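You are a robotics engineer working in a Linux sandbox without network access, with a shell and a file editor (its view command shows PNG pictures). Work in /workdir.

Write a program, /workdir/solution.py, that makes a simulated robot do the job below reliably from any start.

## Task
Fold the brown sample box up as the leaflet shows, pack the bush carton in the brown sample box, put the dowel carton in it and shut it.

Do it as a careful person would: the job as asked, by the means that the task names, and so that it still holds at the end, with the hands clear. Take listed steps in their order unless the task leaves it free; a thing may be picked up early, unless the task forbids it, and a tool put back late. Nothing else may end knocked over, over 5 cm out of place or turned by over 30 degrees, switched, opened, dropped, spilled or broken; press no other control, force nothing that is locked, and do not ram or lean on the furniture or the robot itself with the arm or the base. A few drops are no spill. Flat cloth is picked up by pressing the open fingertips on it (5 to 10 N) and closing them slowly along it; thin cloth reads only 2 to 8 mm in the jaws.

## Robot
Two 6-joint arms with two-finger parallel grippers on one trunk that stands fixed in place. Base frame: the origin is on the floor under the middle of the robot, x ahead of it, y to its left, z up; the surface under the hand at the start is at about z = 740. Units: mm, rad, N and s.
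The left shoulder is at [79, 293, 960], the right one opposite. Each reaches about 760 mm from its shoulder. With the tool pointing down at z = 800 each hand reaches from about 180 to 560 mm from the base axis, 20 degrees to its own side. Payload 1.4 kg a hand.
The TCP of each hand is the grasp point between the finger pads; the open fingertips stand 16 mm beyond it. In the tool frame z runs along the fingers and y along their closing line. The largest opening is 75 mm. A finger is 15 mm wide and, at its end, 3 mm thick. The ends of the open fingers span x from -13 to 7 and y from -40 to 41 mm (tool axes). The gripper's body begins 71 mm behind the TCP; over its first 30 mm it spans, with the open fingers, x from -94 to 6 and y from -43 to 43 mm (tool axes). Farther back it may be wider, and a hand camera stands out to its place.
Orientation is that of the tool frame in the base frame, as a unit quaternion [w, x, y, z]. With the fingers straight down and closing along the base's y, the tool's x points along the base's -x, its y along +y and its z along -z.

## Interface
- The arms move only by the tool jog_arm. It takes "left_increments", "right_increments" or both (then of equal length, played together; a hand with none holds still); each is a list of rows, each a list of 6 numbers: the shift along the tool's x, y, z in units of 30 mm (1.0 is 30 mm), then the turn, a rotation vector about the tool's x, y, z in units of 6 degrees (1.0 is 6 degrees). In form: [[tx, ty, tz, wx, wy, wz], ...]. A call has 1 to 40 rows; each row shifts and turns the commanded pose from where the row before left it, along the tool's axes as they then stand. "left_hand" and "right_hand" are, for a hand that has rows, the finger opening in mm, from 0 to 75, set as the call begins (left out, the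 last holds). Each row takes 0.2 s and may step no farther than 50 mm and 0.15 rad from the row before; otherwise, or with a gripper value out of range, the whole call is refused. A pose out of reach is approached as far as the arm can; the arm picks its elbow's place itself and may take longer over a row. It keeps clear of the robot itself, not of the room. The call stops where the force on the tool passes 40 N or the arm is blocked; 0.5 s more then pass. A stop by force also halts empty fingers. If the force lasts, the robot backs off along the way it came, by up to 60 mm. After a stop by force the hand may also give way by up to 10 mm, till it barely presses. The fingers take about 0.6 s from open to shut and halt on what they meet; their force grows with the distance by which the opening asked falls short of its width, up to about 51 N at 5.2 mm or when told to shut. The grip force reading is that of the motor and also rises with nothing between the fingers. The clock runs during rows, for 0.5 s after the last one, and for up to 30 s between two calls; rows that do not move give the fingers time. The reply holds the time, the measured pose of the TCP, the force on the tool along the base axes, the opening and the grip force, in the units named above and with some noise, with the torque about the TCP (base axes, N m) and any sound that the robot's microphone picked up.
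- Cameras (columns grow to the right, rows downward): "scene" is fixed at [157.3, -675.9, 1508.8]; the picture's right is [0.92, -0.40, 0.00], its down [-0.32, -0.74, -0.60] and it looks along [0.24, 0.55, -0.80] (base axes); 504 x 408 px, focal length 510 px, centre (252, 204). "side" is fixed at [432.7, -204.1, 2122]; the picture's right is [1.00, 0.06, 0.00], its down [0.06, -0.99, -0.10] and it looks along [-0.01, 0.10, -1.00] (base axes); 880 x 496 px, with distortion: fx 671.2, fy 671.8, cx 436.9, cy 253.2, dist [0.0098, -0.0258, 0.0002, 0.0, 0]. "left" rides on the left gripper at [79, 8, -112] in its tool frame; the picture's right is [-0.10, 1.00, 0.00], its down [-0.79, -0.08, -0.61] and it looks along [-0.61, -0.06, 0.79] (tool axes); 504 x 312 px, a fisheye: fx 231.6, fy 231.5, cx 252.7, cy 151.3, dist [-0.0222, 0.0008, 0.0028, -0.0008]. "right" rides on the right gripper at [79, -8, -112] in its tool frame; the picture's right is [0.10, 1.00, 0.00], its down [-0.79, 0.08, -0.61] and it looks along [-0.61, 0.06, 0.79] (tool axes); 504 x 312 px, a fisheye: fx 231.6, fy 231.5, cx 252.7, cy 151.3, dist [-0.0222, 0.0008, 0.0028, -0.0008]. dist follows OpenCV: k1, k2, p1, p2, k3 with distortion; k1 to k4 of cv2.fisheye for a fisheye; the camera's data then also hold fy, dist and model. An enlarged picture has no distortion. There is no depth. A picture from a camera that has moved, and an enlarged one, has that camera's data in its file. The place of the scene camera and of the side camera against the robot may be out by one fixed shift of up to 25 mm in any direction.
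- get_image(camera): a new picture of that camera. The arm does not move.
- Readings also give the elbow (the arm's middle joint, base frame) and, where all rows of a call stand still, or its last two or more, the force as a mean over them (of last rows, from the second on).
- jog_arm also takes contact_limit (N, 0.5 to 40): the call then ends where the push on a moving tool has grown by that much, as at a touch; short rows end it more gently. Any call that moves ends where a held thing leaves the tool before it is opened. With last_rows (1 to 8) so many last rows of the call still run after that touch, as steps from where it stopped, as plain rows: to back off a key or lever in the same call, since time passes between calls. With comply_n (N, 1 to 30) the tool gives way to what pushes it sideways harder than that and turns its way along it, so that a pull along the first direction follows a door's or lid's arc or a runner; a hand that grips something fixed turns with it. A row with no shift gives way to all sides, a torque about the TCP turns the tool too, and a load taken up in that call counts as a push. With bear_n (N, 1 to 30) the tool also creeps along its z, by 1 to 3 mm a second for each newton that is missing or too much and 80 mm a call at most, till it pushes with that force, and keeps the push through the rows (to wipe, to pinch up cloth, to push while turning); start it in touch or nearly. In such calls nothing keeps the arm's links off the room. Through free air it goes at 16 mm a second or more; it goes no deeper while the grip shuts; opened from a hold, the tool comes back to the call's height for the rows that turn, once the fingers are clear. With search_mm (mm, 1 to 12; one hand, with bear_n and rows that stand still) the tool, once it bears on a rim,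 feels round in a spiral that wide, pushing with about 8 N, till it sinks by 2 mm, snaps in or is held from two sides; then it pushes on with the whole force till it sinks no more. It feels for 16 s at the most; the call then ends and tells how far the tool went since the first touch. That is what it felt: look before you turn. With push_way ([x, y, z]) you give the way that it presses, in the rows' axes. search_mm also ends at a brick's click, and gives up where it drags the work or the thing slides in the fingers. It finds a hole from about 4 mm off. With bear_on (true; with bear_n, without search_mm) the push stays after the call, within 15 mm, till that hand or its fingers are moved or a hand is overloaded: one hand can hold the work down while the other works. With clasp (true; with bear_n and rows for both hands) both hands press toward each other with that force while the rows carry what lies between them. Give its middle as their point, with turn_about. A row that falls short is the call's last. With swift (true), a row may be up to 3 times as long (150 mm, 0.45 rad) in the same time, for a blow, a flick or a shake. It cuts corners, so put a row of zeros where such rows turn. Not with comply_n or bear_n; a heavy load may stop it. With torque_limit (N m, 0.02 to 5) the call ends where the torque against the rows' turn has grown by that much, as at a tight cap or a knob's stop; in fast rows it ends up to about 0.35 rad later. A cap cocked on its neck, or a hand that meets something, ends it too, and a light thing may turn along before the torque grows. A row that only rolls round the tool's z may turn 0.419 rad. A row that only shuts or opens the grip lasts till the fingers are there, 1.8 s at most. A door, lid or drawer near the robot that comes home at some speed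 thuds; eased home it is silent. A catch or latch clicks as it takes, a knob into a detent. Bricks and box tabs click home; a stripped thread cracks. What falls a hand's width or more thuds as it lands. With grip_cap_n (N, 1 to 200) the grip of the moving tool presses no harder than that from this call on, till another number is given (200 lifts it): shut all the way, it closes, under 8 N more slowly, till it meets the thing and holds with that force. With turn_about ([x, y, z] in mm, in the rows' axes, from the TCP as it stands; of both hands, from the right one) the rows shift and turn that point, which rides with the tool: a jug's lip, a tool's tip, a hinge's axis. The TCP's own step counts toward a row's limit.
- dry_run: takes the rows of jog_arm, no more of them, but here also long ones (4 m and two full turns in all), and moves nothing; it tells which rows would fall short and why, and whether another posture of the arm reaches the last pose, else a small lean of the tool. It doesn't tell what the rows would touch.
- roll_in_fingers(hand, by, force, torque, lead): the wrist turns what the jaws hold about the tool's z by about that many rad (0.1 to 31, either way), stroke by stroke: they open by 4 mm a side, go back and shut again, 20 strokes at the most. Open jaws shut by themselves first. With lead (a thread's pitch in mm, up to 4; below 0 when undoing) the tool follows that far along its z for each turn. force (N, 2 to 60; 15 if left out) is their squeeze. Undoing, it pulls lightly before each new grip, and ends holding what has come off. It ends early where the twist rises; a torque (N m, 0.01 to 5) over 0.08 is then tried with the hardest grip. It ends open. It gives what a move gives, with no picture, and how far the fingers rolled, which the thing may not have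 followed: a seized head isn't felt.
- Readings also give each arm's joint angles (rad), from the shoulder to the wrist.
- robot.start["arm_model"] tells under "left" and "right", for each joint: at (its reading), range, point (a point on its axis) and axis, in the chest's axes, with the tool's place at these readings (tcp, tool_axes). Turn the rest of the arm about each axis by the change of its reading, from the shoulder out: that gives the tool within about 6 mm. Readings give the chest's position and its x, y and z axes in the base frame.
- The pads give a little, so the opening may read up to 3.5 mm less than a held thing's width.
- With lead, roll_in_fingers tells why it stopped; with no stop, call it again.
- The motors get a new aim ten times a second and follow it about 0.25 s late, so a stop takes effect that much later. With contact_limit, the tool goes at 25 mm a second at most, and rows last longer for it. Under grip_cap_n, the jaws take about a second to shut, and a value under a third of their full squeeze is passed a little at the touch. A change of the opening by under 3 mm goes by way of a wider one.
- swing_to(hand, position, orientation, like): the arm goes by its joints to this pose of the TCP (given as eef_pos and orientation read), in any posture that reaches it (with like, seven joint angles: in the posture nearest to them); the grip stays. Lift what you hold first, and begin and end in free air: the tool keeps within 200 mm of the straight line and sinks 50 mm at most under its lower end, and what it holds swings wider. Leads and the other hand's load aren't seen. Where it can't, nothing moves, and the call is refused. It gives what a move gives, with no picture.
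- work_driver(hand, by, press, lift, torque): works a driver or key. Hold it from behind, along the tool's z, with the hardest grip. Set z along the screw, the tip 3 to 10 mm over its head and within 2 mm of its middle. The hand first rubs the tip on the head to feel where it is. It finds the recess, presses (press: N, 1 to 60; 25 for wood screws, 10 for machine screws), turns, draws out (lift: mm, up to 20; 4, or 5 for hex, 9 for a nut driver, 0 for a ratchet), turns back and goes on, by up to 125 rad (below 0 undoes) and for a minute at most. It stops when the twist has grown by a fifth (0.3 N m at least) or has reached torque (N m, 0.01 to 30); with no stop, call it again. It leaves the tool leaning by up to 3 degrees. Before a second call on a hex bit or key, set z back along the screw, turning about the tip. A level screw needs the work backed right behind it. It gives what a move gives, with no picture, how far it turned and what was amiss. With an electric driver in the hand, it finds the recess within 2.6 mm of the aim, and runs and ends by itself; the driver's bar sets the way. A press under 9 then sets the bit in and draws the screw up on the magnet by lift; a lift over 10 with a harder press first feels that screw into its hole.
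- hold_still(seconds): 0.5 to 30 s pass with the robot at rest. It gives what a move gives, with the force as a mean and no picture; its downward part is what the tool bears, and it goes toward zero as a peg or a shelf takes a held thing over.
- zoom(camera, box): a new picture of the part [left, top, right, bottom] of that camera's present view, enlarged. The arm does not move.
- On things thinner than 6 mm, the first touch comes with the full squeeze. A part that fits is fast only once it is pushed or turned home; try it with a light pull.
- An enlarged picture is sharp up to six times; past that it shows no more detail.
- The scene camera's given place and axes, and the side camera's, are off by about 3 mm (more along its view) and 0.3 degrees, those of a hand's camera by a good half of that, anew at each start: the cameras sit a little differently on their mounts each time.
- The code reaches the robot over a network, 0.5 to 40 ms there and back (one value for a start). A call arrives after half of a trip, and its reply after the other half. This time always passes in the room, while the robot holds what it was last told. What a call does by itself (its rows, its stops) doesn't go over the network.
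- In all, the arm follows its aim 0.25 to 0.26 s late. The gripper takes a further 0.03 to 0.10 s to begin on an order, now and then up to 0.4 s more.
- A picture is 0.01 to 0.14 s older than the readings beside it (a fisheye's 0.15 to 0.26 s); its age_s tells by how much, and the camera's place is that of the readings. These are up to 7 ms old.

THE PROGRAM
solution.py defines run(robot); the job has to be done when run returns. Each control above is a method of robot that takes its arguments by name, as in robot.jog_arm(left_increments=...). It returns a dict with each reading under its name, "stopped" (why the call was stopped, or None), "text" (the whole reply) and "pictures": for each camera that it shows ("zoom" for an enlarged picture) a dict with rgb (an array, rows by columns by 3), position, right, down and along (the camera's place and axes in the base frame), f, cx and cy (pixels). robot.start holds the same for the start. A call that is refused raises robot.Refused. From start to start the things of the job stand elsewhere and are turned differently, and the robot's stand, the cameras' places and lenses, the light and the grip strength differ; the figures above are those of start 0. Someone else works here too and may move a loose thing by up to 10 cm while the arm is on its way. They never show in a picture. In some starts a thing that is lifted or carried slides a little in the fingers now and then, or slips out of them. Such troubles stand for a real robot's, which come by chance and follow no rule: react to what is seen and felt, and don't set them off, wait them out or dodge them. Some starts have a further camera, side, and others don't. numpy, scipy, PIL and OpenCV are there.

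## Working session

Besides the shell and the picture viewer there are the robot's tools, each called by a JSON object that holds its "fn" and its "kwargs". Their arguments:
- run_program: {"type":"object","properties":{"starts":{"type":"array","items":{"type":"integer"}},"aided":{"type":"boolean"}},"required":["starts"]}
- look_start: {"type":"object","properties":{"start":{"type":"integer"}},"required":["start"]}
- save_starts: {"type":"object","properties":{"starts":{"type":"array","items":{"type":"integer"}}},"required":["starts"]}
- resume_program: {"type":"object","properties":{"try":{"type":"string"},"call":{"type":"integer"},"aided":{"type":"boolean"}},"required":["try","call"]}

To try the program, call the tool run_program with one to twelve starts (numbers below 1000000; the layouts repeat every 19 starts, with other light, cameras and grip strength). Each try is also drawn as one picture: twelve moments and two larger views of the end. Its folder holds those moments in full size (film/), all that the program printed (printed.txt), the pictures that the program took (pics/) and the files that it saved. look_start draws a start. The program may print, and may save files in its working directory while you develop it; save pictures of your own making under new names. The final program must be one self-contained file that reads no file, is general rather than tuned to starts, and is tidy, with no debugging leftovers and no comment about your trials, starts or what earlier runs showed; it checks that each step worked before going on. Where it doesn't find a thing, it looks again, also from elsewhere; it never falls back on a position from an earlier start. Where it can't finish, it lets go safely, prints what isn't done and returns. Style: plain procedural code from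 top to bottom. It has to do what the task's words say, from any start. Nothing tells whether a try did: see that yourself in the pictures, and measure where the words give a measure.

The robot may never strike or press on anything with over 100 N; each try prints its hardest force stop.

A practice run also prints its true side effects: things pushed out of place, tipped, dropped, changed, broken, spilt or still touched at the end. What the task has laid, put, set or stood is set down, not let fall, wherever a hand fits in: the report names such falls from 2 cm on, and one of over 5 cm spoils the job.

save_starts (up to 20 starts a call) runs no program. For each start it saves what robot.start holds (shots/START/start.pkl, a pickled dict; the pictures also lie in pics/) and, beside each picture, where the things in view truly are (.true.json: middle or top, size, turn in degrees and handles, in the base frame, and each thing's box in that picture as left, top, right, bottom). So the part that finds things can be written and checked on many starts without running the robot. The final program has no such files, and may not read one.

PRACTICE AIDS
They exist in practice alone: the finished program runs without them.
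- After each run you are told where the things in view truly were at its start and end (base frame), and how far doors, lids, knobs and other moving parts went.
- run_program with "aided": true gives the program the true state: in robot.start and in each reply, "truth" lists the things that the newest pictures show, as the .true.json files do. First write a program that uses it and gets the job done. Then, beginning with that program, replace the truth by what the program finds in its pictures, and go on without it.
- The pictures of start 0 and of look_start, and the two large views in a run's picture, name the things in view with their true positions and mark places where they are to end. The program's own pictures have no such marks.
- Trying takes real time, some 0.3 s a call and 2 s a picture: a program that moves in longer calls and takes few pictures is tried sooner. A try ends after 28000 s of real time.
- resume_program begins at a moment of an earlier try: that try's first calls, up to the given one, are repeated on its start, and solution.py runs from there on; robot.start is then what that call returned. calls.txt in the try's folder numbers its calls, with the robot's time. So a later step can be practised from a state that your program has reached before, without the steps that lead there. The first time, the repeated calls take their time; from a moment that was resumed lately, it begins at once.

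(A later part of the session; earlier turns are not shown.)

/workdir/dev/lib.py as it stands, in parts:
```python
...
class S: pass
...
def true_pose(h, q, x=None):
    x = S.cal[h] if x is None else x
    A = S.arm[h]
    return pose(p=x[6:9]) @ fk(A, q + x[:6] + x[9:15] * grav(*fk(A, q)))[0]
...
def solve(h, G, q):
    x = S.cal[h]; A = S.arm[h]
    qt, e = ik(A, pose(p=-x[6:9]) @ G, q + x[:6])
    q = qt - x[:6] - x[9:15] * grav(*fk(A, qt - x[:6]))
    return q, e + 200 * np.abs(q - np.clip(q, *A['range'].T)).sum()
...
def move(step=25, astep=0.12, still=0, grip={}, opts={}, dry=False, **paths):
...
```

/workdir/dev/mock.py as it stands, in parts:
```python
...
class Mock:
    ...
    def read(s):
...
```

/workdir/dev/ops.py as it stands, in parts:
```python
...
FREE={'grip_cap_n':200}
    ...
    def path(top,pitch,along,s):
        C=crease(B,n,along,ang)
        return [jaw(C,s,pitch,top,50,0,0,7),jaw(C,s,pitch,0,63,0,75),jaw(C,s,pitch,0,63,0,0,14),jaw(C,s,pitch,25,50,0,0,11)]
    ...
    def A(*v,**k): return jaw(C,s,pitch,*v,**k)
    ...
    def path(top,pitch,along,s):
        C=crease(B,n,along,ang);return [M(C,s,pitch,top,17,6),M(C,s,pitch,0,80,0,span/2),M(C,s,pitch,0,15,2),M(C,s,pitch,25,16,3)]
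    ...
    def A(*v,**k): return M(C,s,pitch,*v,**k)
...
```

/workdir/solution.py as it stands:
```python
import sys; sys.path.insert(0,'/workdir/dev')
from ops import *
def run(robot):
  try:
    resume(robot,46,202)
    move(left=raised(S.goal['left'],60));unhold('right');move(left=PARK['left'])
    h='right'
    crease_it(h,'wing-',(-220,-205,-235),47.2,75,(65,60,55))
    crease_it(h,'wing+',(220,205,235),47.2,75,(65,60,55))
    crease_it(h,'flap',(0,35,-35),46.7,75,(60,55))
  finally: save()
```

```bash
cd /workdir/dev; cat geo.py kin.py lib.py
```

```text
import numpy as np, cv2
from scipy.spatial.transform import Rotation as Rot

def mirror(poly):
    return [(-x, y) for x, y in poly[::-1]]
def both(half):
    return half + mirror(half)
def flip(poly):
    return [(x, -y) for x, y in poly[::-1]]
SIDE = [(91.5, -73.8), (146.8, -73.8), (146.8, 73.8), (91.5, 73.8)]
EAR = [(94.6, 73.3), (144.8, 73.3), (144.8, 112.5), (135.0, 133.2), (94.6, 133.2)]
WING = [(87, 138.2), (93.5, 139.8), (100.5, 143.3), (109, 150), (117, 158.3), (126, 172.5), (134.2, 189.5), (134.2, 249.6), (87, 268.3)]
# name: parent, point on the crease, crease direction, outline
PANELS = {
    'base': (None, (0, 0), (1, 0), both([(91.5, -76.5), (91.5, 76.5)])),
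    'side+': ('base', (91.5, 0), (0, -1), SIDE),
    'side-': ('base', (-91.5, 0), (0, 1), mirror(SIDE)),
    'fear+': ('side+', (0, -73.3), (-1, 0), flip(EAR)),
    'fear-': ('side-', (0, -73.3), (-1, 0), mirror(flip(EAR))),
    'bear+': ('side+', (0, 73.3), (1, 0), EAR),
    'bear-': ('side-', (0, 73.3), (1, 0), mirror(EAR)),
    'front': ('base', (0, -76.5), (-1, 0), both([(92.8, -132.2), (92.8, -76.5)])),
    'top': ('front', (0, -131.5), (-1, 0), both([(88.7, -138.4), (88.7, -131.5)])),
    'inner': ('top', (0, -138.4), (-1, 0), both([(33, -192.1), (34.7, -195), (65.8, -195), (67.5, -192.1), (86, -192.1), (88.6, -138.4)])),
    'back': ('base', (0, 76.5), (1, 0), both([(91.5, 76.5), (91.5, 132.2)])),
    'lid': ('back', (0, 131.7), (1, 0), both([(87.7, 131.7), (87.7, 275)])),
    'wing+': ('lid', (87, 0), (0, -1), WING),
    'wing-': ('lid', (-87, 0), (0, 1), mirror(WING)),
    'flap': ('lid', (0, 274.8), (1, 0), both([(82.3, 274.8), (70.3, 321.5)])),
}
def pose(R=np.eye(3), p=(0, 0, 0)):
    T = np.eye(4); T[:3, :3] = R; T[:3, 3] = p
    return T
def rot(v):
    return cv2.Rodrigues(np.asarray(v, float))[0]
def rotvec(R):
    return Rot.from_matrix(R).as_rotvec()
def turn(axis, point, angle):
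    R = rot(np.asarray(axis, float) * angle)
    return pose(R, point - R @ np.asarray(point, float))
def inv(T):
    return pose(T[:3, :3].T, -T[:3, :3].T @ T[:3, 3])
def apply(T, P):
    return np.asarray(P, float) @ T[:3, :3].T + T[:3, 3]
def panel_frames(ang):
    F = {}
    for n, (par, pt, ax, _) in PANELS.items():
        F[n] = np.eye(4) if par is None else F[par] @ turn((*ax, 0), (*pt, 1.5), np.radians(ang.get(n, 0)))
    return F
def flat_pose(x, y, yaw, z=740):
    return pose(rot([0, 0, yaw]), (x, y, z))
def cam_pose(pic):
    R = np.array([pic['right'], pic['down'], pic['along']]).T
    u, _, vt = np.linalg.svd(R)
    return pose(u @ vt, pic['position'])
def pixels(pic, Pc):
    x, y, z = Pc[..., 0], Pc[..., 1], Pc[..., 2]
    model = pic.get('model')
    if model == 'fisheye':
        r = np.hypot(x, y) + 1e-9
        t = np.arctan2(r, z); k = pic['dist']
        s = t * (1 + t**2 * (k[0] + t**2 * (k[1] + t**2 * (k[2] + t**2 * k[3])))) / r
        a, b = x * s, y * s
    else:
        z = np.maximum(z, 1e-3)
        a, b = x / z, y / z
        if 'dist' in pic:
            k1, k2, p1, p2, k3 = pic['dist']
            r2 = np.minimum(a * a + b * b, 2.0)
            g = 1 + r2 * (k1 + r2 * (k2 + r2 * k3))
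            a, b = a * g + 2 * p1 * a * b + p2 * (r2 + 2 * a * a), b * g + p1 * (r2 + 2 * b * b) + 2 * p2 * a * b
    return np.stack([pic['cx'] - 0.5 + pic['f'] * a, pic['cy'] - 0.5 + pic.get('fy', pic['f']) * b], -1)
import numpy as np
from geo import *
J6=[0,1,3,4,5,6]
def arm_from(start,h):
    m=start['arm_model'][h]
    ax=np.array(m['axis'])[J6];ax/=np.linalg.norm(ax,axis=1)[:,None]
    u,_,vt=np.linalg.svd(np.array(m['tool_axes']).T)
    c=np.array([0,0,start['chest position'][2]])
    return dict(at=np.array(m['at'])[J6],range=np.array(m['range'])[J6],point=np.array(m['point'])[J6]+c,axis=ax,tool=pose(u@vt,m['tcp']+c))
def fk(A,q):
    T=np.eye(4);pts=[];axs=[];fr=[]
    for i in range(6):
        pts.append(apply(T,A['point'][i]));axs.append(T[:3,:3]@A['axis'][i])
        T=T@turn(A['axis'][i],A['point'][i],q[i]-A['at'][i]);fr.append(T)
    return T@A['tool'],np.array(pts),np.array(axs)
def jac(T,pts,axs): return np.c_[np.cross(axs,T[:3,3]-pts),axs].T
def ik(A,G,q,it=30):
    for _ in range(it):
        T,p,a=fk(A,q);Jm=jac(T,p,a);Jm[3:]*=200
        e=np.r_[G[:3,3]-T[:3,3],200*rotvec(G[:3,:3]@T[:3,:3].T)]
        if np.linalg.norm(e)<0.05: break
        d=np.linalg.solve(Jm.T@Jm+25*np.eye(6),Jm.T@e)
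        q=np.clip(q+d*min(1,0.5/abs(d).max()),*A['range'].T)
    return q,np.linalg.norm(e)
def grav(T,pts,axs):
    com=np.array([(pts[1]+pts[2])/2,(pts[2]+pts[3])/2,(pts[3]+pts[4])/2,(pts[4]+pts[5])/2,apply(T,[-40,0,-90])])
    m=np.array([1.47,0.98,0.47,0.4,0.55]);tau=np.zeros(6)
    for i in range(1,6):
        tau[i]=np.cross((com[i-1:]-pts[i])/1000,np.outer(m[i-1:],[0,0,-9.81])).sum(0)@axs[i]
    return tau
import numpy as np, cv2, pickle, time
from scipy.optimize import least_squares
from geo import *
from kin import *
import vis0
np.set_printoptions(suppress=True,linewidth=220)
H = ('left', 'right')
class S: pass
SIG = np.r_[[.015] * 3, [.04] * 3, [12] * 3, [.0003, .001, .001, .005, .005, .005], [1.5] * 3, [.003] * 3]
def read_pose(r, h):
    w, x, y, z = r[h + '_orientation']
    return pose(Rot.from_quat([x, y, z, w]).as_matrix(), r[h + '_eef_pos'])
def init(robot, start=None):
    S.robot = robot; S.r = robot.start; S.n = 0; S.log = []; S.hist = {}; S.var = {}
    st = start or robot.start
    S.scene = {k: v for k, v in st['pictures']['scene'].items() if k != 'rgb'}
    S.arm = {h: arm_from(st, h) for h in H}
    S.cmd = {h: read_pose(S.r, h) for h in H}
    S.q = {h: joints(h) for h in H}
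    S.cal = {h: np.zeros(21) for h in H}
    S.goal = {h: where(h) for h in H}
    S.push = {h: np.zeros(6) for h in H}
def joints(h):
    return ik(S.arm[h], read_pose(S.r, h), np.array(S.r[h + '_joint angles'])[J6])[0]
def true_pose(h, q, x=None):
    x = S.cal[h] if x is None else x
    A = S.arm[h]
    return pose(p=x[6:9]) @ fk(A, q + x[:6] + x[9:15] * grav(*fk(A, q)))[0]
def where(h): return true_pose(h, joints(h))
def solve(h, G, q):
    x = S.cal[h]; A = S.arm[h]
    qt, e = ik(A, pose(p=-x[6:9]) @ G, q + x[:6])
    q = qt - x[:6] - x[9:15] * grav(*fk(A, qt - x[:6]))
    return q, e + 200 * np.abs(q - np.clip(q, *A['range'].T)).sum()
def tool(p, z=(0, 0, -1), x=(-1, 0, 0)):
    z = np.array(z, float); z /= np.linalg.norm(z)
    x = np.array(x, float); x -= z * (x @ z); x /= np.linalg.norm(x)
    return pose(np.array([x, np.cross(z, x), z]).T, p)
def at(R, p, tip=(0, 0, 16)):
    return pose(R, np.asarray(p, float) - R @ np.asarray(tip, float))
def facing(az, pitch=0, roll=0):
    """tool x toward azimuth az; pitch>0 leans the top backward (fingertips lead); roll about the tool's x"""
    return rot([0, 0, np.radians(az)]) @ rot([0, -np.radians(pitch), 0]) @ rot([np.radians(roll), 0, 0]) @ np.diag([1., -1, -1])
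def between(A, B, t):
    return pose(A[:3, :3] @ rot(rotvec(A[:3, :3].T @ B[:3, :3]) * t), A[:3, 3] + (B[:3, 3] - A[:3, 3]) * t)
def densify(A, path, step, astep):
    out = []
    for B in path:
        n = int(max(1, np.ceil(np.linalg.norm(B[:3, 3] - A[:3, 3]) / step), np.ceil(np.linalg.norm(rotvec(A[:3, :3].T @ B[:3, :3])) / astep)))
        out += [between(A, B, (k + 1) / n) for k in range(n)]; A = B
    return out
def rows(A, path):
    out = []
    for B in path:
        D = inv(A) @ B
        out.append([float(v) for v in np.r_[D[:3, 3] / 30, np.degrees(rotvec(D[:3, :3])) / 6]]); A = B
    return out
GAIN = np.array([80, 80, 80, 10, 10, 10.])
def push(F, T, tip=(0, 0, 16)):
    """a waypoint: pose T and the wrench about the TCP of force F (world, N) exerted at tip"""
    F = np.asarray(F, float)
    return T, np.r_[F, np.cross(T[:3, :3] @ tip, F) / 1000]
def move(step=25, astep=0.12, still=0, grip={}, opts={}, dry=False, **paths):
    G = {}
    for h, p in paths.items():
        A, wa = S.goal[h], S.push[h]; G[h] = []
        for w in p if isinstance(p, list) else [p]:
            B, wb = w if isinstance(w, tuple) else (w, np.zeros(6))
            seg = densify(A, [B], step, astep)
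            m = max(len(seg), int(np.ceil(np.linalg.norm((wb - wa)[:3]) / 2)))
            G[h] += [(between(A, B, k / m), wa + (wb - wa) * k / m) for k in range(1, m + 1)]
            A, wa = B, wb
    n = max(len(p) for p in G.values()) + still
    G = {h: p + [p[-1]] * (n - len(p)) for h, p in G.items()}
    Q = {}; P = {}
    for h in G:
        q = S.q[h]; Q[h] = []; P[h] = []
        for T, w in G[h]:
            q, e = solve(h, T, q); Q[h].append(q)
            if e > 1: raise RuntimeError(f'UNREACHABLE {h} {T[:3, 3].round()} {q.round(2)} {e:.1f}')
            Jm = jac(*fk(S.arm[h], q)); Jm[:3] /= 1000
            qc = q + Jm.T @ w / GAIN
            qk = np.clip(qc, S.arm[h]['range'][:, 0] + 0.01, S.arm[h]['range'][:, 1] - 0.01)
            if abs(qk - qc).max() > 0.011: print('push clipped', qc.round(2))
            P[h].append(fk(S.arm[h], qk)[0])
    if getattr(S.robot, 'mock', 0): clear_check(Q, grip)
    for k in range(0, n, 40):
        a = {h + '_increments': rows(S.cmd[h], p[k:k + 40]) for h, p in P.items()}
        if dry: return S.robot.dry_run(**a)['text']
        a.update({h + '_hand': g for h, g in grip.items()})
        keep(); S.r = S.robot.jog_arm(**a, **opts); S.n += 1
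        j = min(n, k + 40) - 1
        for h in P: S.cmd[h], (S.goal[h], S.push[h]), S.q[h] = P[h][j], G[h][j], Q[h][j]
        extra = [l for l in S.r['text'].split('\n') if not l.startswith(('left_', 'right_', 'time_s', 'chest', 'left joints', 'right joints', 'stops so far'))]
        if extra: print('   [%d]' % S.n, extra)
        if S.r['stopped'] or 'out of reach' in S.r['text']:
            if not S.r['stopped']: raise RuntimeError('short')
            print('STOP', S.n, S.r['stopped'])
            for h in H: S.cmd[h] = read_pose(S.r, h); S.q[h] = joints(h); S.goal[h] = where(h); S.push[h] = np.zeros(6)
            break
    return S.r
def felt(h):
    """force that the tool exerts, from the servo deflection"""
    q = joints(h); qc = ik(S.arm[h], S.cmd[h], q)[0]
    Jm = jac(*fk(S.arm[h], q))[:3] / 1000
    wgt = 1 / np.array([.5, .5, .5, .08, .08, .08])
    return np.linalg.lstsq(Jm.T * wgt[:, None], GAIN * (qc - q) * wgt, rcond=None)[0]
def snap(cam, box=None, tag=''):
    keep()
    r = S.robot.get_image(camera=cam) if box is None else S.robot.zoom(camera=cam, box=[int(b) for b in box])
    S.n += 1
    p = list(r['pictures'].values())[0]
    S.truth = r.get('truth')
    S.log.append(dict(n=S.n, cam=cam, tag=tag, pic=p, r={k: v for k, v in S.r.items() if k not in ('pictures', 'text')}, cmd=dict(S.cmd), truth=S.truth, tp={h: where(h) for h in H}))
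    return p
def save():
    keep(); pickle.dump(S.log, open('log.pkl', 'wb')); pickle.dump(S.hist, open('hist.pkl', 'wb'))
KEEP = ('width', 'cmd', 'q', 'cal', 'goal', 'push', 'scene', 'arm', 'var')
def keep():
    import copy
    S.width = {h: S.r[h + '_width'] for h in H}
    S.hist[S.n] = {k: (getattr(S, k) if k in ('scene', 'arm') else copy.deepcopy(getattr(S, k))) for k in KEEP}
def resume(robot, run, n):
    import glob
    S.robot = robot; S.r = robot.start; S.n = n; S.log = []
    S.hist = {k: v for k, v in pickle.load(open(glob.glob(f'/workdir/runs/{run:03d}_*')[0] + '/hist.pkl', 'rb')).items() if k <= n}
    for k, v in S.hist[n].items(): setattr(S, k, v)
def wait(t):
    keep(); S.r = S.robot.hold_still(seconds=t); S.n += 1
def box():
    t = {NAMES.get(e['name'][17:], e['name']): e for e in S.r['truth']}
    P = []; Q = []
    for n, p in (('side+', (91.5, 0)), ('side-', (-91.5, 0)), ('front', (0, -76.5)), ('back', (0, 76.5))):
        if n in t: P.append(p); Q.append(t[n]['pivot'][:2])
    if 'lid' in t and abs(t.get('back', {'now': 9})['now']) < 3: P.append((0, 131.7)); Q.append(t['lid']['pivot'][:2])
    P.append((0, 0)); Q.append(t['brown sample box']['centre'][:2])
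    P = np.array(P) @ [1, 1j]; Q = np.array(Q) @ [1, 1j]
    y = np.angle(((Q - Q.mean()) * np.conj(P - P.mean())).sum()); c = Q.mean() - P.mean() * np.exp(1j * y)
    ang = S.var.setdefault('ang', {n: 0 for n in PANELS}); S.seen = [n for n in t if 'now' in t[n]]
    ang.update({n: t[n]['now'] for n in S.seen})
    return flat_pose(c.real, c.imag, y), dict(ang)
def rep(tag):
    B, a = box(); b = truth_state(S.r['truth'])[1]
    print(S.n, tag, B[:2, 3].round(1), round(np.degrees(np.arctan2(B[1, 0], B[0, 0])) % 360, 1), *([f'z{b[2]} tilt{b[4]}'] if b[2] > 742 or b[4] > 1 else []), ' '.join(f'{k}:{v:.0f}' + '?' * (k not in S.seen) for k, v in a.items() if abs(v) > 1.5), 'w', S.r['left_width'], S.r['right_width'])
NAMES = {'right side': 'side+', 'left side': 'side-', 'right front ear': 'fear+', 'left front ear': 'fear-', 'right back ear': 'bear+', 'left back ear': 'bear-', 'front wall': 'front', 'wall top': 'top', 'inner wall': 'inner', 'back wall': 'back', 'lid': 'lid', 'right lid wing': 'wing+', 'left lid wing': 'wing-', 'lid flap': 'flap'}
def truth_state(truth):
    ang = {NAMES[t['name'][17:]]: t['now'] for t in truth if t['name'][17:] in NAMES}
    b = [t for t in truth if t['name'] == 'brown sample box']
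    return ang, (b[0]['centre'] + [b[0]['yaw'], b[0]['tilt']] if b else None)
def look(tag, p=None, w=260, cam='scene'):
    box = None
    if p is not None:
        sc = S.scene; Pc = apply(inv(cam_pose(sc)), p); u = pixels(sc, Pc); a = w / 2 * sc['f'] / Pc[2]
        box = [max(0, u[0] - a), max(0, u[1] - a * .8), min(504, u[0] + a), min(408, u[1] + a * .8)]
    snap(cam, box, tag)
    ang, b = truth_state(S.truth or [])
    print(S.n, tag, {k: v for k, v in ang.items() if abs(v) > 0.5}, b, *[f"{h[0]}: e{(where(h)[:3,3]-S.goal[h][:3,3]).round(1)} F{felt(h).round(1)}" for h in H])
def pose_error(A, B):
    D = inv(A) @ B
    return np.r_[D[:3, 3], rotvec(D[:3, :3])]
def eye(h, q, X, x): return true_pose(h, q, x) @ X @ pose(rot(x[18:]), x[15:18])
def fit_cal(h, obs):
    def res(y):
        return np.concatenate([W @ pose_error(C, eye(h, q, X, y * SIG)) for q, X, C, W in obs] + [y])
    s = least_squares(res, np.zeros(21), loss='soft_l1', f_scale=2)
    S.cal[h] = s.x * SIG
    print(h, 'cal rms', s.fun[:-21].std().round(2), (S.cal[h] * np.where(SIG < 1, 57.3, 1)).round(2))

def spheres(h, q, w):
    x = S.cal[h]; T, p, a = fk(S.arm[h], q + x[:6]); T = pose(p=x[6:9]) @ T; p = p + x[6:9]
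    L = []; line = lambda a, b, n: np.linspace(np.array(a, float), np.array(b, float), n)
    for s in (1, -1):
        y = s * (w / 2 + 3)
        L += [('finger', apply(T, v), 5) for v in np.r_[line((1, y, 11), (1, y, -66), 8), line((-8, y, 11), (-84, y, -66), 10)]]
    L += [('body', apply(T, (x, y, -86)), 16) for x in (-79, -56, -32, -9) for y in (-28, 0, 28)]
    L += [('motor', apply(T, (-44.7, 0, z)), 32) for z in (-125, -145, -165)]
    e = 8 if h == 'left' else -8
    L += [('stalk', apply(T, v), 8) for v in line((-10, 0, -128), (79, e, -118), 8)] + [('camera', apply(T, (84, e, -118)), 20)]
    L += [('wrist', v, 42) for v in line(p[4], p[3], 4)] + [('forearm', v, 34) for v in line(p[3], p[2], 9)] + [('upper', v, 40) for v in line(p[2], p[1], 6)]
    return [l[0] for l in L], np.array([l[1] for l in L]), np.array([l[2] for l in L])
def clearance(q, w):
    (na, pa, ra), (nb, pb, rb) = (spheres(h, q[h], w[h]) for h in H)
    D = np.linalg.norm(pa[:, None] - pb[None], axis=2) - ra[:, None] - rb[None]
    i, j = np.unravel_index(D.argmin(), D.shape)
    return D[i, j], na[i], nb[j]
def clear_check(Q, grip):
    w = {h: grip.get(h, S.r[h + '_width']) for h in H}; n = len(list(Q.values())[0])
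    c = min((*clearance({h: Q[h][k] if h in Q else S.q[h] for h in H}, w), k) for k in range(n))
    if c[0] < 35: print('  CLEAR', S.n + 1, round(c[0]), c[1:], n)
    for h in Q:
        m = min((min(np.minimum(q - S.arm[h]['range'][:, 0], S.arm[h]['range'][:, 1] - q)), k) for k, q in enumerate(Q[h]))
        if m[0] < 0.08: print('  JOINT', S.n + 1, h, Q[h][m[1]].round(2))
        b = []
        for q in Q[h]:
            na, p, r = spheres(h, q, w[h]); k = (p[:, 2] - r < 870) & (p[:, 2] + r > 790) & np.array([v != 'upper' for v in na])
            if k.any(): b.append((p[k, 0] - r[k]).min())
        if b and min(b) < 200: print('  BODY', S.n + 1, h, round(min(b)))
def margin(h, path, w=20, why=False):
    """how comfortably the arm runs through these poses: below 0 it can't"""
    o = H[h == 'left']; q = S.q[h].copy(); q[5] = 0; lo, hi = S.arm[h]['range'].T; m = []
    for T in path:
        T, wr = T if isinstance(T, tuple) else (T, np.zeros(6))
        q, e = solve(h, T, q)
        if e > 1: q, e = solve(h, T, q)
        if e > 1: return (-99, 'reach') if why else -99
        Jm = jac(*fk(S.arm[h], q)); Jm[:3] /= 1000
        qc = q + Jm.T @ wr / GAIN
        na, p, r = spheres(h, qc, w)
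        k = (p[:, 2] - r < 870) & (p[:, 2] + r > 790) & np.array([v != 'upper' for v in na])
        d = np.minimum(np.minimum(q, qc) - lo, hi - np.maximum(q, qc))
        m += [(round(d.min() * 200 - 10), 'joint%d' % d.argmin()), (round(np.min((p[:, 0] - r)[k], initial=999) - 195), 'body'), (round(clearance({h: q, o: S.q[o]}, {h: w, o: S.r[o + '_width']})[0] - 28), 'other')]
    return min(m) if why else min(m)[0]
def choose(h, make, variants, want=15):
    best = None
    for v in variants:
        m = margin(h, make(*v), why=True)
        if best is None or m[0] > best[0][0]: best = m, v
        if m[0] > want: break
    print('choose', h, best)
    return best[1]
```

```bash
cd /workdir/dev; cat ops.py
```

```text
from lib import *
PARK={'left':tool((280,330,930)),'right':tool((280,-380,930))}
UP=np.array([0,0,1.])
def crease(B,n,along=0,ang={}):
    par,pt,ax,_=PANELS[n]
    R=np.array([[-ax[1],ax[0],0],[-ax[0],-ax[1],0],[0,0,1.]]).T
    return B@panel_frames(ang)[par]@pose(R,(*pt,0))@pose(p=(0,along,0))
def home_az(h,p): return np.degrees(np.arctan2(*(S.arm[h]['point'][0]-p)[1::-1]))
def lean(h,p,tilt,daz=0):
    a=home_az(h,p)
    return at(facing(a,-tilt)@rot([0,0,-np.radians(daz)]),p)
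def raised(T,d): return pose(p=(0,0,d))@T
def tip(h): return apply(where(h),(0,0,16))
def rolled(r,s): return rot([0,-np.radians(r),0])@facing(90*s)
def drag(B,G,pts,N=8):
    def T(h,B): 
        p=apply(B,(*pts[h],2));return lean(h,p,20)
    move(**{h:raised(T(h,B),50) for h in pts},grip={h:0 for h in pts})
    move(**{h:[raised(T(h,B),5),push((0,0,-N),T(h,B))] for h in pts},step=12)
    off={h:tip(h)-apply(B,(*pts[h],2)) for h in pts}
    for k in range(3):
        P={}
        for h in pts:
            d=(apply(G,(*pts[h],2))+off[h]-tip(h))*[1,1,0];L=np.linalg.norm(d)
            P[h]=(d/max(L,6)*.4*N-N*UP,L)
        print('err',[P[h][1].round(1) for h in pts])
        if max(P[h][1] for h in pts)<4: break
        n=int(max(P[h][1] for h in pts)/12)+2
        move(**{h:[push(P[h][0],T(h,between(B,G,j/n))) for j in range(1,n+1)] for h in pts},step=50);B=G
        rep('drag')
    move(**{h:[push((0,0,-3),T(h,G)),raised(T(h,G),15),raised(T(h,G),60)] for h in pts});rep('up')
def calibrate(h,B):
    obs=[]
    c=B[:3,3]+[0,60 if h=='left' else -60,0]
    for dx,dy,z,daz,pitch,roll in ((0,0,130,0,-10,0),(-40,60,90,60,-15,0),(-40,-60,90,-60,-15,0),(0,60,60,-70,10,20),(0,-60,60,70,10,-20),(-60,0,150,0,10,0),(20,0,60,0,-35,0),(0,80,80,0,-10,25),(0,-30,80,0,-10,-25)):
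        p=c+[dx,dy,z]
        T=pose(facing(home_az(h,p)+daz,pitch,roll),p)
        if solve(h,T,S.q[h])[1]>1: print('skip',dx,dy);continue
        move(**{h:T},still=1)
        pic=snap(h);C0=cam_pose(pic)
        C,n,m,cov,_=vis0.fit_cam(pic,C0,B)
        cov=cov*0.5**2+np.diag([.4]*3+[.002]*3)**2
        obs.append((joints(h),inv(read_pose(S.r,h))@C0,C,np.linalg.cholesky(np.linalg.inv(cov)).T))
    move(**{h:PARK[h]})
    fit_cal(h,obs);S.goal[h]=true_pose(h,S.q[h])
def hold(h,p,N=14,tilt=25,daz=0):
    T=lean(h,p,tilt,daz)
    move(**{h:raised(T,90)},grip={h:0})
    move(**{h:[raised(T,8),push((0,0,-N),T)]},step=20)
def unhold(h,d=90):
    T=S.goal[h];move(**{h:[raised(T,4),raised(T,d)]})
def arc(r,th,out=0):
    t=np.radians(th);return np.array([r*np.cos(t)+out*np.sin(t),0,1.5+r*np.sin(t)-out*np.cos(t)])
FREE={'grip_cap_n':200}
def grip_of(h): return S.r[h+'_gripper_force']
def W(h): return S.r[h+'_width']
def ways(alongs,tops): return [(t,p,a,s) for t in tops for p in (0,15,25,-15,35) for a in alongs for s in (1,-1)]
def tell(h,n,t,C,s): print(S.n,t,apply(inv(C)@where(h),(0,-s*W(h)/2,16))[::2].round(1),W(h),grip_of(h),'F',round(np.linalg.norm(S.r[h+'_force'])),'th',box()[1][n])
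def lift_pass(h,n,alongs,width,dwell=6):
    B,ang=box();th0=ang[n]
    def path(top,pitch,along,s):
        C=crease(B,n,along,ang)
        return [jaw(C,s,pitch,top,50,0,0,7),jaw(C,s,pitch,0,63,0,75),jaw(C,s,pitch,0,63,0,0,14),jaw(C,s,pitch,25,50,0,0,11)]
    top,pitch,along,s=choose(h,path,ways(alongs,(55,50,45)),8)
    C=crease(B,n,along,ang);span=width*np.cos(np.radians(th0))
    def A(*v,**k): return jaw(C,s,pitch,*v,**k)
    def inner(): return apply(inv(C)@where(h),(0,-s*W(h)/2,16))
    def say(t): tell(h,n,t,C,s)
    if th0<24:
        w=span+8
        move(**{h:A(0,w,0,75)},grip={h:w},opts=FREE)
        move(**{h:[A(-2.3,w,0,6),A(-2.3,w,0,2.5,12,f=.5)]},step=12)
        z=inner()[2]+2;w=span-3.5
        for k in range(4):
            move(**{h:A(-2.3,w+2,1,z,13,f=.5)},grip={h:w},still=1);say('grip')
            if grip_of(h)>4 and inner()[0]>2.5: break
            w-=3.2
        a=np.clip(inner()[0],0,6)
        move(**{h:A(5,W(h),a,z,13)},astep=.06)
        for r,N in ((20,11),(36,8),(top,5)):
            if grip_of(h)<7: w-=3.2
            move(**{h:A(r,w+2,a,z+1,N)},astep=.06,grip={h:w});say('lifted')
    else:
        w=span+14
        move(**{h:A(0,w,-5,75)},grip={h:w},opts=FREE)
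        move(**{h:[A(0,w,-5,6),A(0,w,-5,2.5,10)]},step=12)
        move(**{h:A(0,w-10,-5,2.5,11)},grip={h:0},opts={'grip_cap_n':5},still=6);say('close')
        w=W(h)
        if w>12: move(**{h:[A(r,w-r/12,-3,2.5,N) for r,N in ((20,10),(top,7))]},astep=.06);say('rolled')
    wait(dwell)
    move(**{h:A(top,70,0,2.5,4)},grip={h:70},still=1,opts=FREE)
    move(**{h:[A(top,70,0,8),A(top*.7,70,-8,20),A(0,70,-12,80)]});rep('let go')
def over_pass(h,n,alongs,width,overs,dwell=7,carry=None):
    B,ang=box();span=width*np.cos(np.radians(ang[n]))
    def M(C,s,pitch,r,d,N=0,x=0):
        p=arc(d,90+r);return jaw(C,s,pitch,r,0,p[0]+x,p[2],N)
    def path(top,pitch,along,s):
        C=crease(B,n,along,ang);return [M(C,s,pitch,top,17,6),M(C,s,pitch,0,80,0,span/2),M(C,s,pitch,0,15,2),M(C,s,pitch,25,16,3)]
    top,pitch,along,s=choose(h,path,ways(alongs,overs),5)
    C=crease(B,n,along,ang)
    def A(*v,**k): return M(C,s,pitch,*v,**k)
    move(**{h:A(0,80,x=span/2+1)},grip={h:span+22},opts=FREE)
    move(**{h:A(0,15,x=span/2+1)},step=15)
    move(**{h:A(0,15,2)},grip={h:0},opts={'grip_cap_n':15},step=5,still=4);tell(h,n,'pinch',C,s)
    move(**{h:[A(min(25,top),16,3),A(top,17,6)]},astep=.08);tell(h,n,'over',C,s)
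    wait(dwell)
    move(**{h:A(-3,16,1)},astep=.1)
    if carry is not None:
        C=carry@inv(B)@C
        move(**{h:A(0,17)},step=12,astep=.04,still=1);rep('carried')
    move(**{h:A(-3,16)},grip={h:45},still=2,opts=FREE)
    move(**{h:A(0,85)});rep('let go')
def crease_it(h,n,alongs,width,target,overs,carry=None):
    for k in range(6):
        a=box()[1][n]
        if a>target: return
        if a<40: lift_pass(h,n,alongs,width)
        else: over_pass(h,n,alongs,width,overs,carry=carry)
        if getattr(S.robot,'mock',0): S.robot.ang[n]=30 if a<24 else 47 if a<40 else 88;S.r=S.robot.read()
def ear(h,n,over=140,dwell=6,depth=30,side=85):
    B,ang=box();sn='side'+n[-1];sx=1 if n[-1]=='+' else -1;sy=1 if n[0]=='b' else -1
    e0=ang[n];s0=ang[sn]
    def E(v,e,sg=side,up=0):
        flip,pitch=v
        F=B@panel_frames({sn:sg,n:e})[n]
        R=rot([sy*np.radians(max(0,20-e)),0,0])@rot([0,0,sx*sy*np.radians(pitch)])@tool((0,0,0),(-sx,0,0),(0,sy*flip,0))[:3,:3]
        return raised(F@at(R,(sx*(144.8-depth),sy*(73.3+(40 if flip>0 else 30)),1.5)),up)
    v=choose(h,lambda *v:[E(v,e0,s0,depth+40)]+[E(v,e) for e in np.linspace(e0,over,6)],[(-1,0),(1,20),(-1,15),(1,30),(-1,-15),(1,10),(-1,30),(1,40)])
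    move(**{h:E(v,e0,s0,depth+40)},grip={h:36},opts={'grip_cap_n':200})
    move(**{h:E(v,e0,s0)},step=20)
    move(**{h:E(v,e0)},grip={h:4},still=1)
    for k in ((20,90),(100,over)):
        move(**{h:[E(v,e) for e in np.linspace(*k,5)]},astep=.12);rep(n)
    wait(dwell)
    move(**{h:[E(v,e) for e in np.linspace(over-10,85,5)]})
    move(**{h:E(v,85)},grip={h:20},opts={'grip_cap_n':200},still=1)
    move(**{h:E(v,85,side,depth+40)});rep('off')
def jaw(C,s,pitch,r,w,a,z,N=0,f=1):
    tx=5 if pitch>0 else -8 if pitch<0 else 0
    return push((0,0,-N),C@at(rolled(r,s)@rot([0,-np.radians(pitch),0]),(a,0,z),(tx,-s*w/2,16)),(tx,-s*w/2*f,16))
def pick_pass(h,n,alongs,width):
    B,ang=box()
    def path(top,pitch,along,s):
        C=crease(B,n,along,ang)
        return [jaw(C,s,pitch,0,63,0,75),jaw(C,s,pitch,0,63,0,0,14),jaw(C,s,pitch,25,50,0,0,10),jaw(C,s,pitch,top,50,0,0,7)]
    return choose(h,path,[(t,p,a,s) for t in (55,50,45) for p in (0,15,25,-15) for a in alongs for s in (1,-1)],8)
def carton(name):
    t=[e for e in S.r['truth'] if e['name']==name][0]
    return flat_pose(*t['centre'][:2],np.radians(t['yaw']))
def shift_carton(h,A,G,lift=40):
    def T(F,flip,pitch,z): return F@at(facing(90-90*flip,pitch),(0,0,z))
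    v=choose(h,lambda *v:[T(F,*v,z) for F in (A,G) for z in (5,lift+30)],[(f,p) for p in (0,15,-15,30,-30) for f in (1,-1)])
    move(**{h:T(A,*v,70)},grip={h:75},opts={'grip_cap_n':200})
    move(**{h:T(A,*v,5)},step=20)
    move(**{h:T(A,*v,5)},grip={h:43},still=3);print('held',S.r[h+'_width'],S.r[h+'_gripper_force'])
    move(**{h:[T(A,*v,lift),raised(T(G,*v,lift),A[2,3]-G[2,3])]})
    move(**{h:T(G,*v,5)},step=15)
    move(**{h:T(G,*v,5)},grip={h:66},still=1)
    move(**{h:T(G,*v,lift+30)})
def front_roll(h,o,pitch=-22,along=48):
    B,ang=box();C=crease(B,'front',along);s=1
    def P(r,w,a,z,N=0): return jaw(C,s,pitch,r,w,a,z,N)
    def Q(z,N): return push((0,0,-N),P(0,10,-8.5,z)[0],(-90,0,-71))
    def say(t): rep(str(t)+str(apply(inv(C)@where(h),(-8,-s*S.r[h+'_width']/2,16))[::2].round())+f" F{np.linalg.norm(S.r[h+'_force']):.0f} G{S.r[h+'_gripper_force']:.0f}")
    move(**{h:P(-35,0,140,70)},grip={h:0})
    D=B@at(facing(90,-42),(0,45,2))
    move(**{o:raised(D,90)},grip={o:0})
    move(**{o:[raised(D,6),push((0,0,-14),D)]},step=20)
    move(**{h:[P(*p) for p in ((-35,0,135,6),(-35,0,95,6),(-35,0,80,35),(-25,0,50,72),(-20,0,10,88),(-15,0,-25,82),(-8,0,-40,70))]},step=12);say('swept')
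    move(**{h:P(-4,72,-44,68)},grip={h:72},step=10);say('open')
    move(**{h:P(0,72,-46,42)},step=8);say('down')
    move(**{h:P(0,50,-46,40)},grip={h:50},step=4);say('gather')
    move(**{h:P(0,50,-45,30,4)},step=8,still=1);say('down')
    for w in (34,30):
        move(**{h:P(0,10,-8.5,14,3)},grip={h:0},step=8,still=4);say('shut')
        move(**{h:P(0,w,-w+3,12,2)},grip={h:w},step=8,still=2);say(w)
    move(**{h:P(0,10,-8.5,12,2)},grip={h:0},step=8,still=4);say('shut')
    move(**{h:Q(10,0)},grip={h:11},still=1);say('loose')
    for N in (6,12,17):
        move(**{h:Q(9,N)},still=2);say(N)
    wait(4);say('wait')
    move(**{h:Q(12,0)},grip={h:16},still=2);say('loose')
    move(**{h:P(0,60,-45,14)},grip={h:60},still=2);say('open')
    move(**{h:P(-15,60,-45,90)});rep('up')
    unhold(o)
```

```bash
cd /workdir/dev; cat mock.py vis0.py show.py viz.py; cat ../runs/046_start0/solution.py 2>/dev/null; ls ../runs/046_start0; ls ../runs | tail -50 | tr '\n' ' '
```

```text
import sys,glob,re,os,runpy
sys.path.insert(0,'/workdir/dev')
import lib
from lib import *
import sheet
src=open('/workdir/solution.py').read()
m=re.search(r'resume\(robot, ?(\d+), ?(\d+)\)',src)
st=sheet.load(0)
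class Mock:
    mock=1
    def __init__(s):
        s.B=flat_pose(*np.load('/workdir/dev/true_poses.npy')[0]);s.ang={}
        s.T={h:read_pose(st,h) for h in H};s.w={h:75 for h in H};s.q={h:np.array(st[h+'_joint angles'])[J6] for h in H};s.A={h:arm_from(st,h) for h in H}
        if m:
            hs=pickle.load(open(glob.glob(f'/workdir/runs/{int(m[1]):03d}_*')[0]+'/hist.pkl','rb'))[int(m[2])]
            s.T=dict(hs['cmd']);s.q=dict(hs['q']);s.w=dict(hs.get('width',s.w));s.ang=dict(hs['var'].get('ang',{}));s.A=hs['arm']
        if len(sys.argv)>1: v=eval(sys.argv[1]);s.B=flat_pose(v[0],v[1],np.radians(v[2]))
        if len(sys.argv)>2: s.ang.update(eval(sys.argv[2]))
        s.start={**st,**s.read()}
    def read(s):
        r={'stopped':None,'text':'time_s','pictures':{'x':st['pictures']['scene']},'time_s':0}
        for h in H:
            x,y,z,w=Rot.from_matrix(s.T[h][:3,:3]).as_quat()
            s.q[h]=ik(s.A[h],s.T[h],s.q[h])[0]
            r.update({h+'_eef_pos':s.T[h][:3,3],h+'_orientation':[w,x,y,z],h+'_width':s.w[h],h+'_gripper_force':0,h+'_joint angles':np.insert(s.q[h],2,0),h+'_force':[0,0,0]})
        inv_n={v:k for k,v in NAMES.items()}
        r['truth']=[dict(name='brown sample box',centre=list(s.B[:3,3]),yaw=0,tilt=0)]+[dict(name='brown sample box '+inv_n[n],now=s.ang.get(n,0),pivot=apply(s.B,(*PANELS[n][1],1))) for n in inv_n]
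        r['truth']+=[dict(name='bush carton',centre=[469,204,748],yaw=14),dict(name='dowel carton',centre=[366,298,748],yaw=-1)]
        return r
    def jog_arm(s,**k):
        for h in H:
            for v in k.get(h+'_increments',[]):
                v=np.array(v)
                if np.linalg.norm(v[:3])*30>50 or np.linalg.norm(v[3:])*np.radians(6)>.15: print('  ROW TOO LONG',S.n+1,v.round(2))
                s.T[h]=s.T[h]@pose(rot(np.radians(v[3:]*6)),v[:3]*30);s.q[h]=ik(s.A[h],s.T[h],s.q[h],4)[0]
            s.w[h]=k.get(h+'_hand',s.w[h])
            assert 0<=s.w[h]<=75
        return s.read()
    def __getattr__(s,n): return lambda **k:s.read()
os.chdir('/tmp')
lib.rep=lambda *a:None
runpy.run_path('/workdir/solution.py')['run'](Mock())
print('mock done')
import numpy as np,cv2
from geo import *
def brown(rgb):
    im=cv2.GaussianBlur(rgb.astype('f4'),(0,0),0.7)
    return (im[...,0]-im[...,2])/(im.sum(-1)+12), im.mean(-1)
def inside(poly,P):
    poly=np.asarray(poly,float);a=poly;b=np.roll(poly,-1,0)
    x,y=P[...,0,None],P[...,1,None]
    c=((a[:,1]>y)!=(b[:,1]>y))&(x<(b[:,0]-a[:,0])*(y-a[:,1])/(b[:,1]-a[:,1]+1e-12)+a[:,0])
    return c.sum(-1)%2==1
def flat_edges(step=4):
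    P=[];N=[]
    for n,(_,_,_,poly) in PANELS.items():
        poly=np.array(poly,float)
        for a,b in zip(poly,np.roll(poly,-1,0)):
            L=np.linalg.norm(b-a)
            if L<6: continue
            t=(b-a)/L;nn=np.array([t[1],-t[0]])
            for s in np.arange(3,L-2.9,step):
                p=a+t*s
                if any(inside(q[3],p+nn*d) for q in PANELS.values() for d in (1,5)): continue
                P.append(p);N.append(nn)
    return np.array(P),np.array(N)
EP,EN=flat_edges()
def sample(im,u): return cv2.remap(im,u[...,0].astype('f4'),u[...,1].astype('f4'),cv2.INTER_LINEAR,borderMode=cv2.BORDER_CONSTANT,borderValue=np.nan)
def find_edges(pic,M,rng,BL):
    # M: box->camera
    b,l=BL
    eye=inv(M)[:3,3]
    P=np.c_[EP,np.where(((eye[:2]-EP)*EN).sum(1)>0,0.5,3.)]
    T=np.c_[-EN[:,1],EN[:,0],0*EN[:,0]]
    u=pixels(pic,apply(M,P));t=pixels(pic,apply(M,P+T))-u;o=pixels(pic,apply(M,P+np.c_[EN,0*EN[:,0]]))-u
    n=np.c_[t[:,1],-t[:,0]];n/=np.linalg.norm(n,axis=1)[:,None];n*=np.sign((n*o).sum(1))[:,None]
    s=np.arange(-rng-4,rng+4.01,0.5)
    U=u[:,None]+n[:,None]*s[:,None]
    pb=sample(b,U);pl=sample(l,U)
    g=pb[:,6:-10]-pb[:,10:-6]
    ok=(pb[:,:-16]>0.09)&(pb[:,16:]<0.06)&(pl[:,16:]>0.75*pl[:,:-16])
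    g=np.nan_to_num(np.where(ok,g,0))
    k=g.argmax(1);i=np.arange(len(k));good=(g[i,k]>0.04)&(k>0)&(k<g.shape[1]-1)
    k=np.clip(k,1,g.shape[1]-2)
    d=(g[i,k-1]-g[i,k+1])/(2*(g[i,k-1]-2*g[i,k]+g[i,k+1])-1e-9)
    off=s[8:-8][k]+np.clip(d,-1,1)*0.5
    return P[good],(u+n*off[:,None])[good],n[good]
def fit_cam(pic,C,B):
    from scipy.optimize import least_squares
    BL=brown(pic['rgb']);x=np.zeros(6)
    f=lambda x:C@pose(rot(x[3:]),x[:3])
    for rng in (25,15,8,4,3):
        P,u,n=find_edges(pic,inv(f(x))@B,rng,BL)
        res=lambda x:np.r_[((pixels(pic,apply(inv(f(x))@B,P))-u)*n).sum(1),x[:3]/10]
        s=least_squares(res,x,loss='soft_l1',f_scale=rng/10,x_scale=[1,1,1,.005,.005,.005]);x=s.x
    cov=np.linalg.inv(s.jac.T@s.jac)
    return f(x),len(P),np.median(abs(s.fun)),cov,(P,u,n)
import sys,glob
from viz import *
run=sorted(glob.glob('/workdir/runs/*'))[-1] if sys.argv[1]=='-' else glob.glob(f'/workdir/runs/{sys.argv[1]}*')[0]
L=pickle.load(open(run+'/log.pkl','rb'))
n=int(sys.argv[2]);sc=float(sys.argv[3])
if len(sys.argv)>4: L=eval('L['+sys.argv[4]+']')
def g(p): return 170/max(np.percentile(p['rgb'],90),60)
grid([label(bgr(e['pic'],sc,g(e['pic'])),f"{e['n']} {e['tag']}") for e in L],n)
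import numpy as np,cv2,pickle
from geo import *
def draw_box(im,pic,C,B,ang={},col=(0,255,0),sc=1):
    F=panel_frames(ang)
    for n,(_,_,_,poly) in PANELS.items():
        P=np.array([(x,y,3.) for x,y in poly+poly[:1]])
        P=np.concatenate([np.linspace(a,b,8) for a,b in zip(P[:-1],P[1:])])
        u=(pixels(pic,apply(inv(C)@B@F[n],P))+0.5)*sc-0.5
        cv2.polylines(im,[np.round(np.clip(u,-5e3,5e3)*16).astype(np.int32)],False,col,1,cv2.LINE_AA,4)
def bgr(pic,sc=1,gain=1.4):
    im=cv2.convertScaleAbs(pic['rgb'][:,:,::-1],alpha=gain)
    return cv2.resize(im,None,fx=sc,fy=sc,interpolation=cv2.INTER_CUBIC if sc>1 else cv2.INTER_AREA) if sc!=1 else im.copy()
def label(im,t):
    cv2.putText(im,str(t),(3,14),0,0.5,(0,0,255),1,cv2.LINE_AA); return im
def grid(ims,n,out='/workdir/dev/v/a.png'):
    H=max(i.shape[0] for i in ims);W=max(i.shape[1] for i in ims)
    ims=[cv2.copyMakeBorder(i,0,H-i.shape[0],0,W-i.shape[1],0) for i in ims]
    while len(ims)%n: ims.append(np.zeros_like(ims[0]))
    cv2.imwrite(out,np.vstack([np.hstack(ims[k:k+n]) for k in range(0,len(ims),n)]))
import sys; sys.path.insert(0,'/workdir/dev')
from ops import *
def run(robot):
  try:
    resume(robot,45,191)
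    h='left';o='right';pitch=-22
    B,ang=box();C=crease(B,'front',48);s=1
    def P(r,w,a,z,N=0): return jaw(C,s,pitch,r,w,a,z,N)
    def Q(z,N,r=0): return push((0,0,-N),P(r,10,-8.5,z)[0],(-90,0,-71))
    def say(t):
        a=box()[1];print(S.n,t,apply(inv(C)@where(h),(-8,-s*S.r[h+'_width']/2,16))[::2].round(),f"F{np.linalg.norm(S.r[h+'_force']):.0f} G{S.r[h+'_gripper_force']:.0f} w{S.r[h+'_width']}",[a[n] for n in ('side+','front','top','inner')])
    move(**{h:Q(15,0)},grip={h:7.5},still=3);say('loose')
    for N in (10,20):
        move(**{h:Q(15,N)},still=2);say(N)
    wait(3);say('wait')
    for r in (4,-3,6,-3,0):
        move(**{h:Q(15,20,r)},still=2,astep=.05);say(f'roll{r}')
    move(**{h:Q(15,0)},grip={h:16},still=2);say('loose')
    move(**{h:P(0,40,-25,14)},grip={h:40},still=2);say('open')
  finally: save()
calls.txt
film
film.png
hist.pkl
log.pkl
printed.txt
solution.py
002_start5 003_start0 004_start0 005_start0 006_start0 007_start0 008_start0 009_start0 010_start0 011_start0 012_start0 013_start0 014_start0 015_start0 016_start0 017_start0 018_start0 019_start0 020_start0 021_start0 022_start0 023_start0 024_start0 025_start0 026_start0 027_start0 028_start0 029_start0 030_start0 031_start0 032_start0 033_start0 034_start0 035_start0 036_start0 037_start0 038_start0 039_start0 040_start0 041_start0 042_start0 043_start0 044_start0 045_start0 046_start0 
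```

View /workdir/start0/pics/000_scene.png

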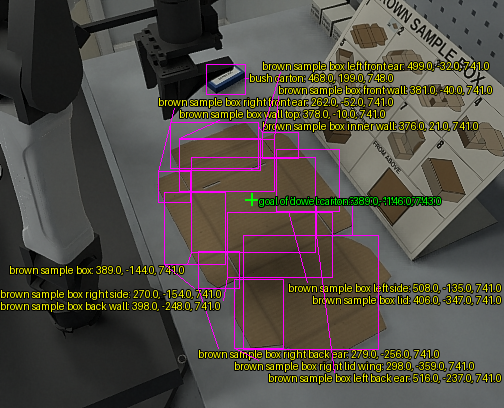

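```bash
cd /workdir/dev; python3 - <<'E'
import re
s=open('kin.py').read()
s=s.replace("""        q=np.clip(q+d*min(1,0.5/abs(d).max()),*A['range'].T)
""","""        q=q+d*min(1,0.5/abs(d).max());q[:5]=np.clip(q[:5],*A['range'][:5].T);q[5]=(q[5]+np.pi)%(2*np.pi)-np.pi
""")
open('kin.py','w').write(s)
s=open('lib.py').read()
s=s.replace("""q = S.q[h].copy(); q[5] = 0; lo""","""q = S.q[h].copy(); q6 = None; lo""")
s=s.replace("""        if e > 1: return (-99, 'reach') if why else -99
""","""        if e > 1 or (q6 is not None and abs(q[5] - q6) > 2.6): return (-99, 'reach') if why else -99
        q6 = q[5]
""")
s+='''
def transit(h, G, grip=None, opts={}):
    """to pose G by the joints, never lower than the lower end"""
    q0 = S.q[h]; q1 = solve(h, G, q0)[0]; q1, e = solve(h, G, q1); A = S.goal[h]
    n = int(np.ceil(max(abs(q1 - q0).max() / 0.1, 1))); path = []
    for k in range(1, n):
        T = true_pose(h, q0 + (q1 - q0) * k / n)
        T[2, 3] = max(T[2, 3], A[2, 3] + (G[2, 3] - A[2, 3]) * k / n)
        path.append(T)
    return move(**{h: path + [G]}, step=40, astep=0.145, grip={} if grip is None else {h: grip}, opts=opts)
'''
open('lib.py','w').write(s)
s=open('ops.py').read()
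s=s.replace("move(**{h:A(0,w,0,75)},grip={h:w},opts=FREE)","transit(h,A(0,w,0,75)[0],w,FREE)")
s=s.replace("move(**{h:A(0,w,-5,75)},grip={h:w},opts=FREE)","transit(h,A(0,w,-5,75)[0],w,FREE)")
s=s.replace("move(**{h:A(0,80,x=span/2+1)},grip={h:span+22},opts=FREE)","transit(h,A(0,80,x=span/2+1)[0],span+22,FREE)")
open('ops.py','w').write(s)
E
python3 mock.py "(395,-18,172.9)"
```

```text
  JOINT 203 left [0.58 1.06 0.94 1.49 1.39 0.32]
choose right ((13, 'body'), (55, 0, -220, 1))
208 grip [-25.2 -52.5] 43.699352994078545 0 F 0 th 0.3
209 grip [-25.4 -52.4] 40.49935299407854 0 F 0 th 0.3
210 grip [-25.7 -52.3] 37.29935299407854 0 F 0 th 0.3
211 grip [-25.9 -52.2] 34.09935299407854 0 F 0 th 0.3
213 lifted [-50.7 -52.2] 27.699352994078538 0 F 0 th 0.3
214 lifted [-46.5 -55. ] 24.49935299407854 0 F 0 th 0.3
  JOINT 215 right [ 0.1   0.89  2.71 -1.47  1.72  1.72]
215 lifted [-27.4 -52.8] 21.29935299407854 0 F 0 th 0.3
choose right ((13, 'body'), (55, 0, -220, 1))
221 close [ -3.5 -23.4] 0 0 F 0 th 30
choose right ((12, 'body'), (65, -15, -220, -1))
227 pinch [-3.  13.3] 0 0 F 0 th 47
228 over [-29.4 -13.4] 0 0 F 0 th 47
choose right ((10, 'body'), (55, -15, 220, 1))
235 grip [ 10.9 -22. ] 43.69971244144771 0 F 0 th 0.2
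236 grip [ 10.8 -21.9] 40.499712441447706 0 F 0 th 0.2
237 grip [ 10.7 -21.9] 37.2997124414477 0 F 0 th 0.2
238 grip [ 10.6 -21.9] 34.0997124414477 0 F 0 th 0.2
240 lifted [ -4.4 -24.8] 27.6997124414477 0 F 0 th 0.2
241 lifted [-11.3 -29.1] 24.499712441447702 0 F 0 th 0.2
242 lifted [ -7.7 -30.2] 21.299712441447703 0 F 0 th 0.2
choose right ((10, 'body'), (55, -15, 220, 1))
248 close [26.8 -8.7] 0 0 F 0 th 30
choose right ((12, 'joint3'), (60, -15, 220, -1))
254 pinch [ 3.4 15.7] 0 0 F 0 th 47
255 over [-27.7 -17.4] 0 0 F 0 th 47
choose right ((53, 'body'), (55, 0, 0, -1))
262 grip [  8.8 -28.4] 43.19971548761882 0 F 0 th 0.2
263 grip [  8.7 -28.3] 39.999715487618815 0 F 0 th 0.2
264 grip [  8.6 -28.3] 36.79971548761881 0 F 0 th 0.2
265 grip [  8.6 -28.2] 33.59971548761881 0 F 0 th 0.2
267 lifted [  1.3 -26.4] 27.19971548761881 0 F 0 th 0.2
268 lifted [ -4.1 -27.8] 23.99971548761881 0 F 0 th 0.2
269 lifted [ -2.6 -28.2] 20.799715487618812 0 F 0 th 0.2
choose right ((53, 'body'), (55, 0, 0, -1))
275 close [ 24.4 -11.3] 0 0 F 0 th 30
choose right ((43, 'joint3'), (60, 0, 0, -1))
281 pinch [ 0.7 13.8] 0 0 F 0 th 47
282 over [-25.5 -16.3] 0 0 F 0 th 47
mock done
```

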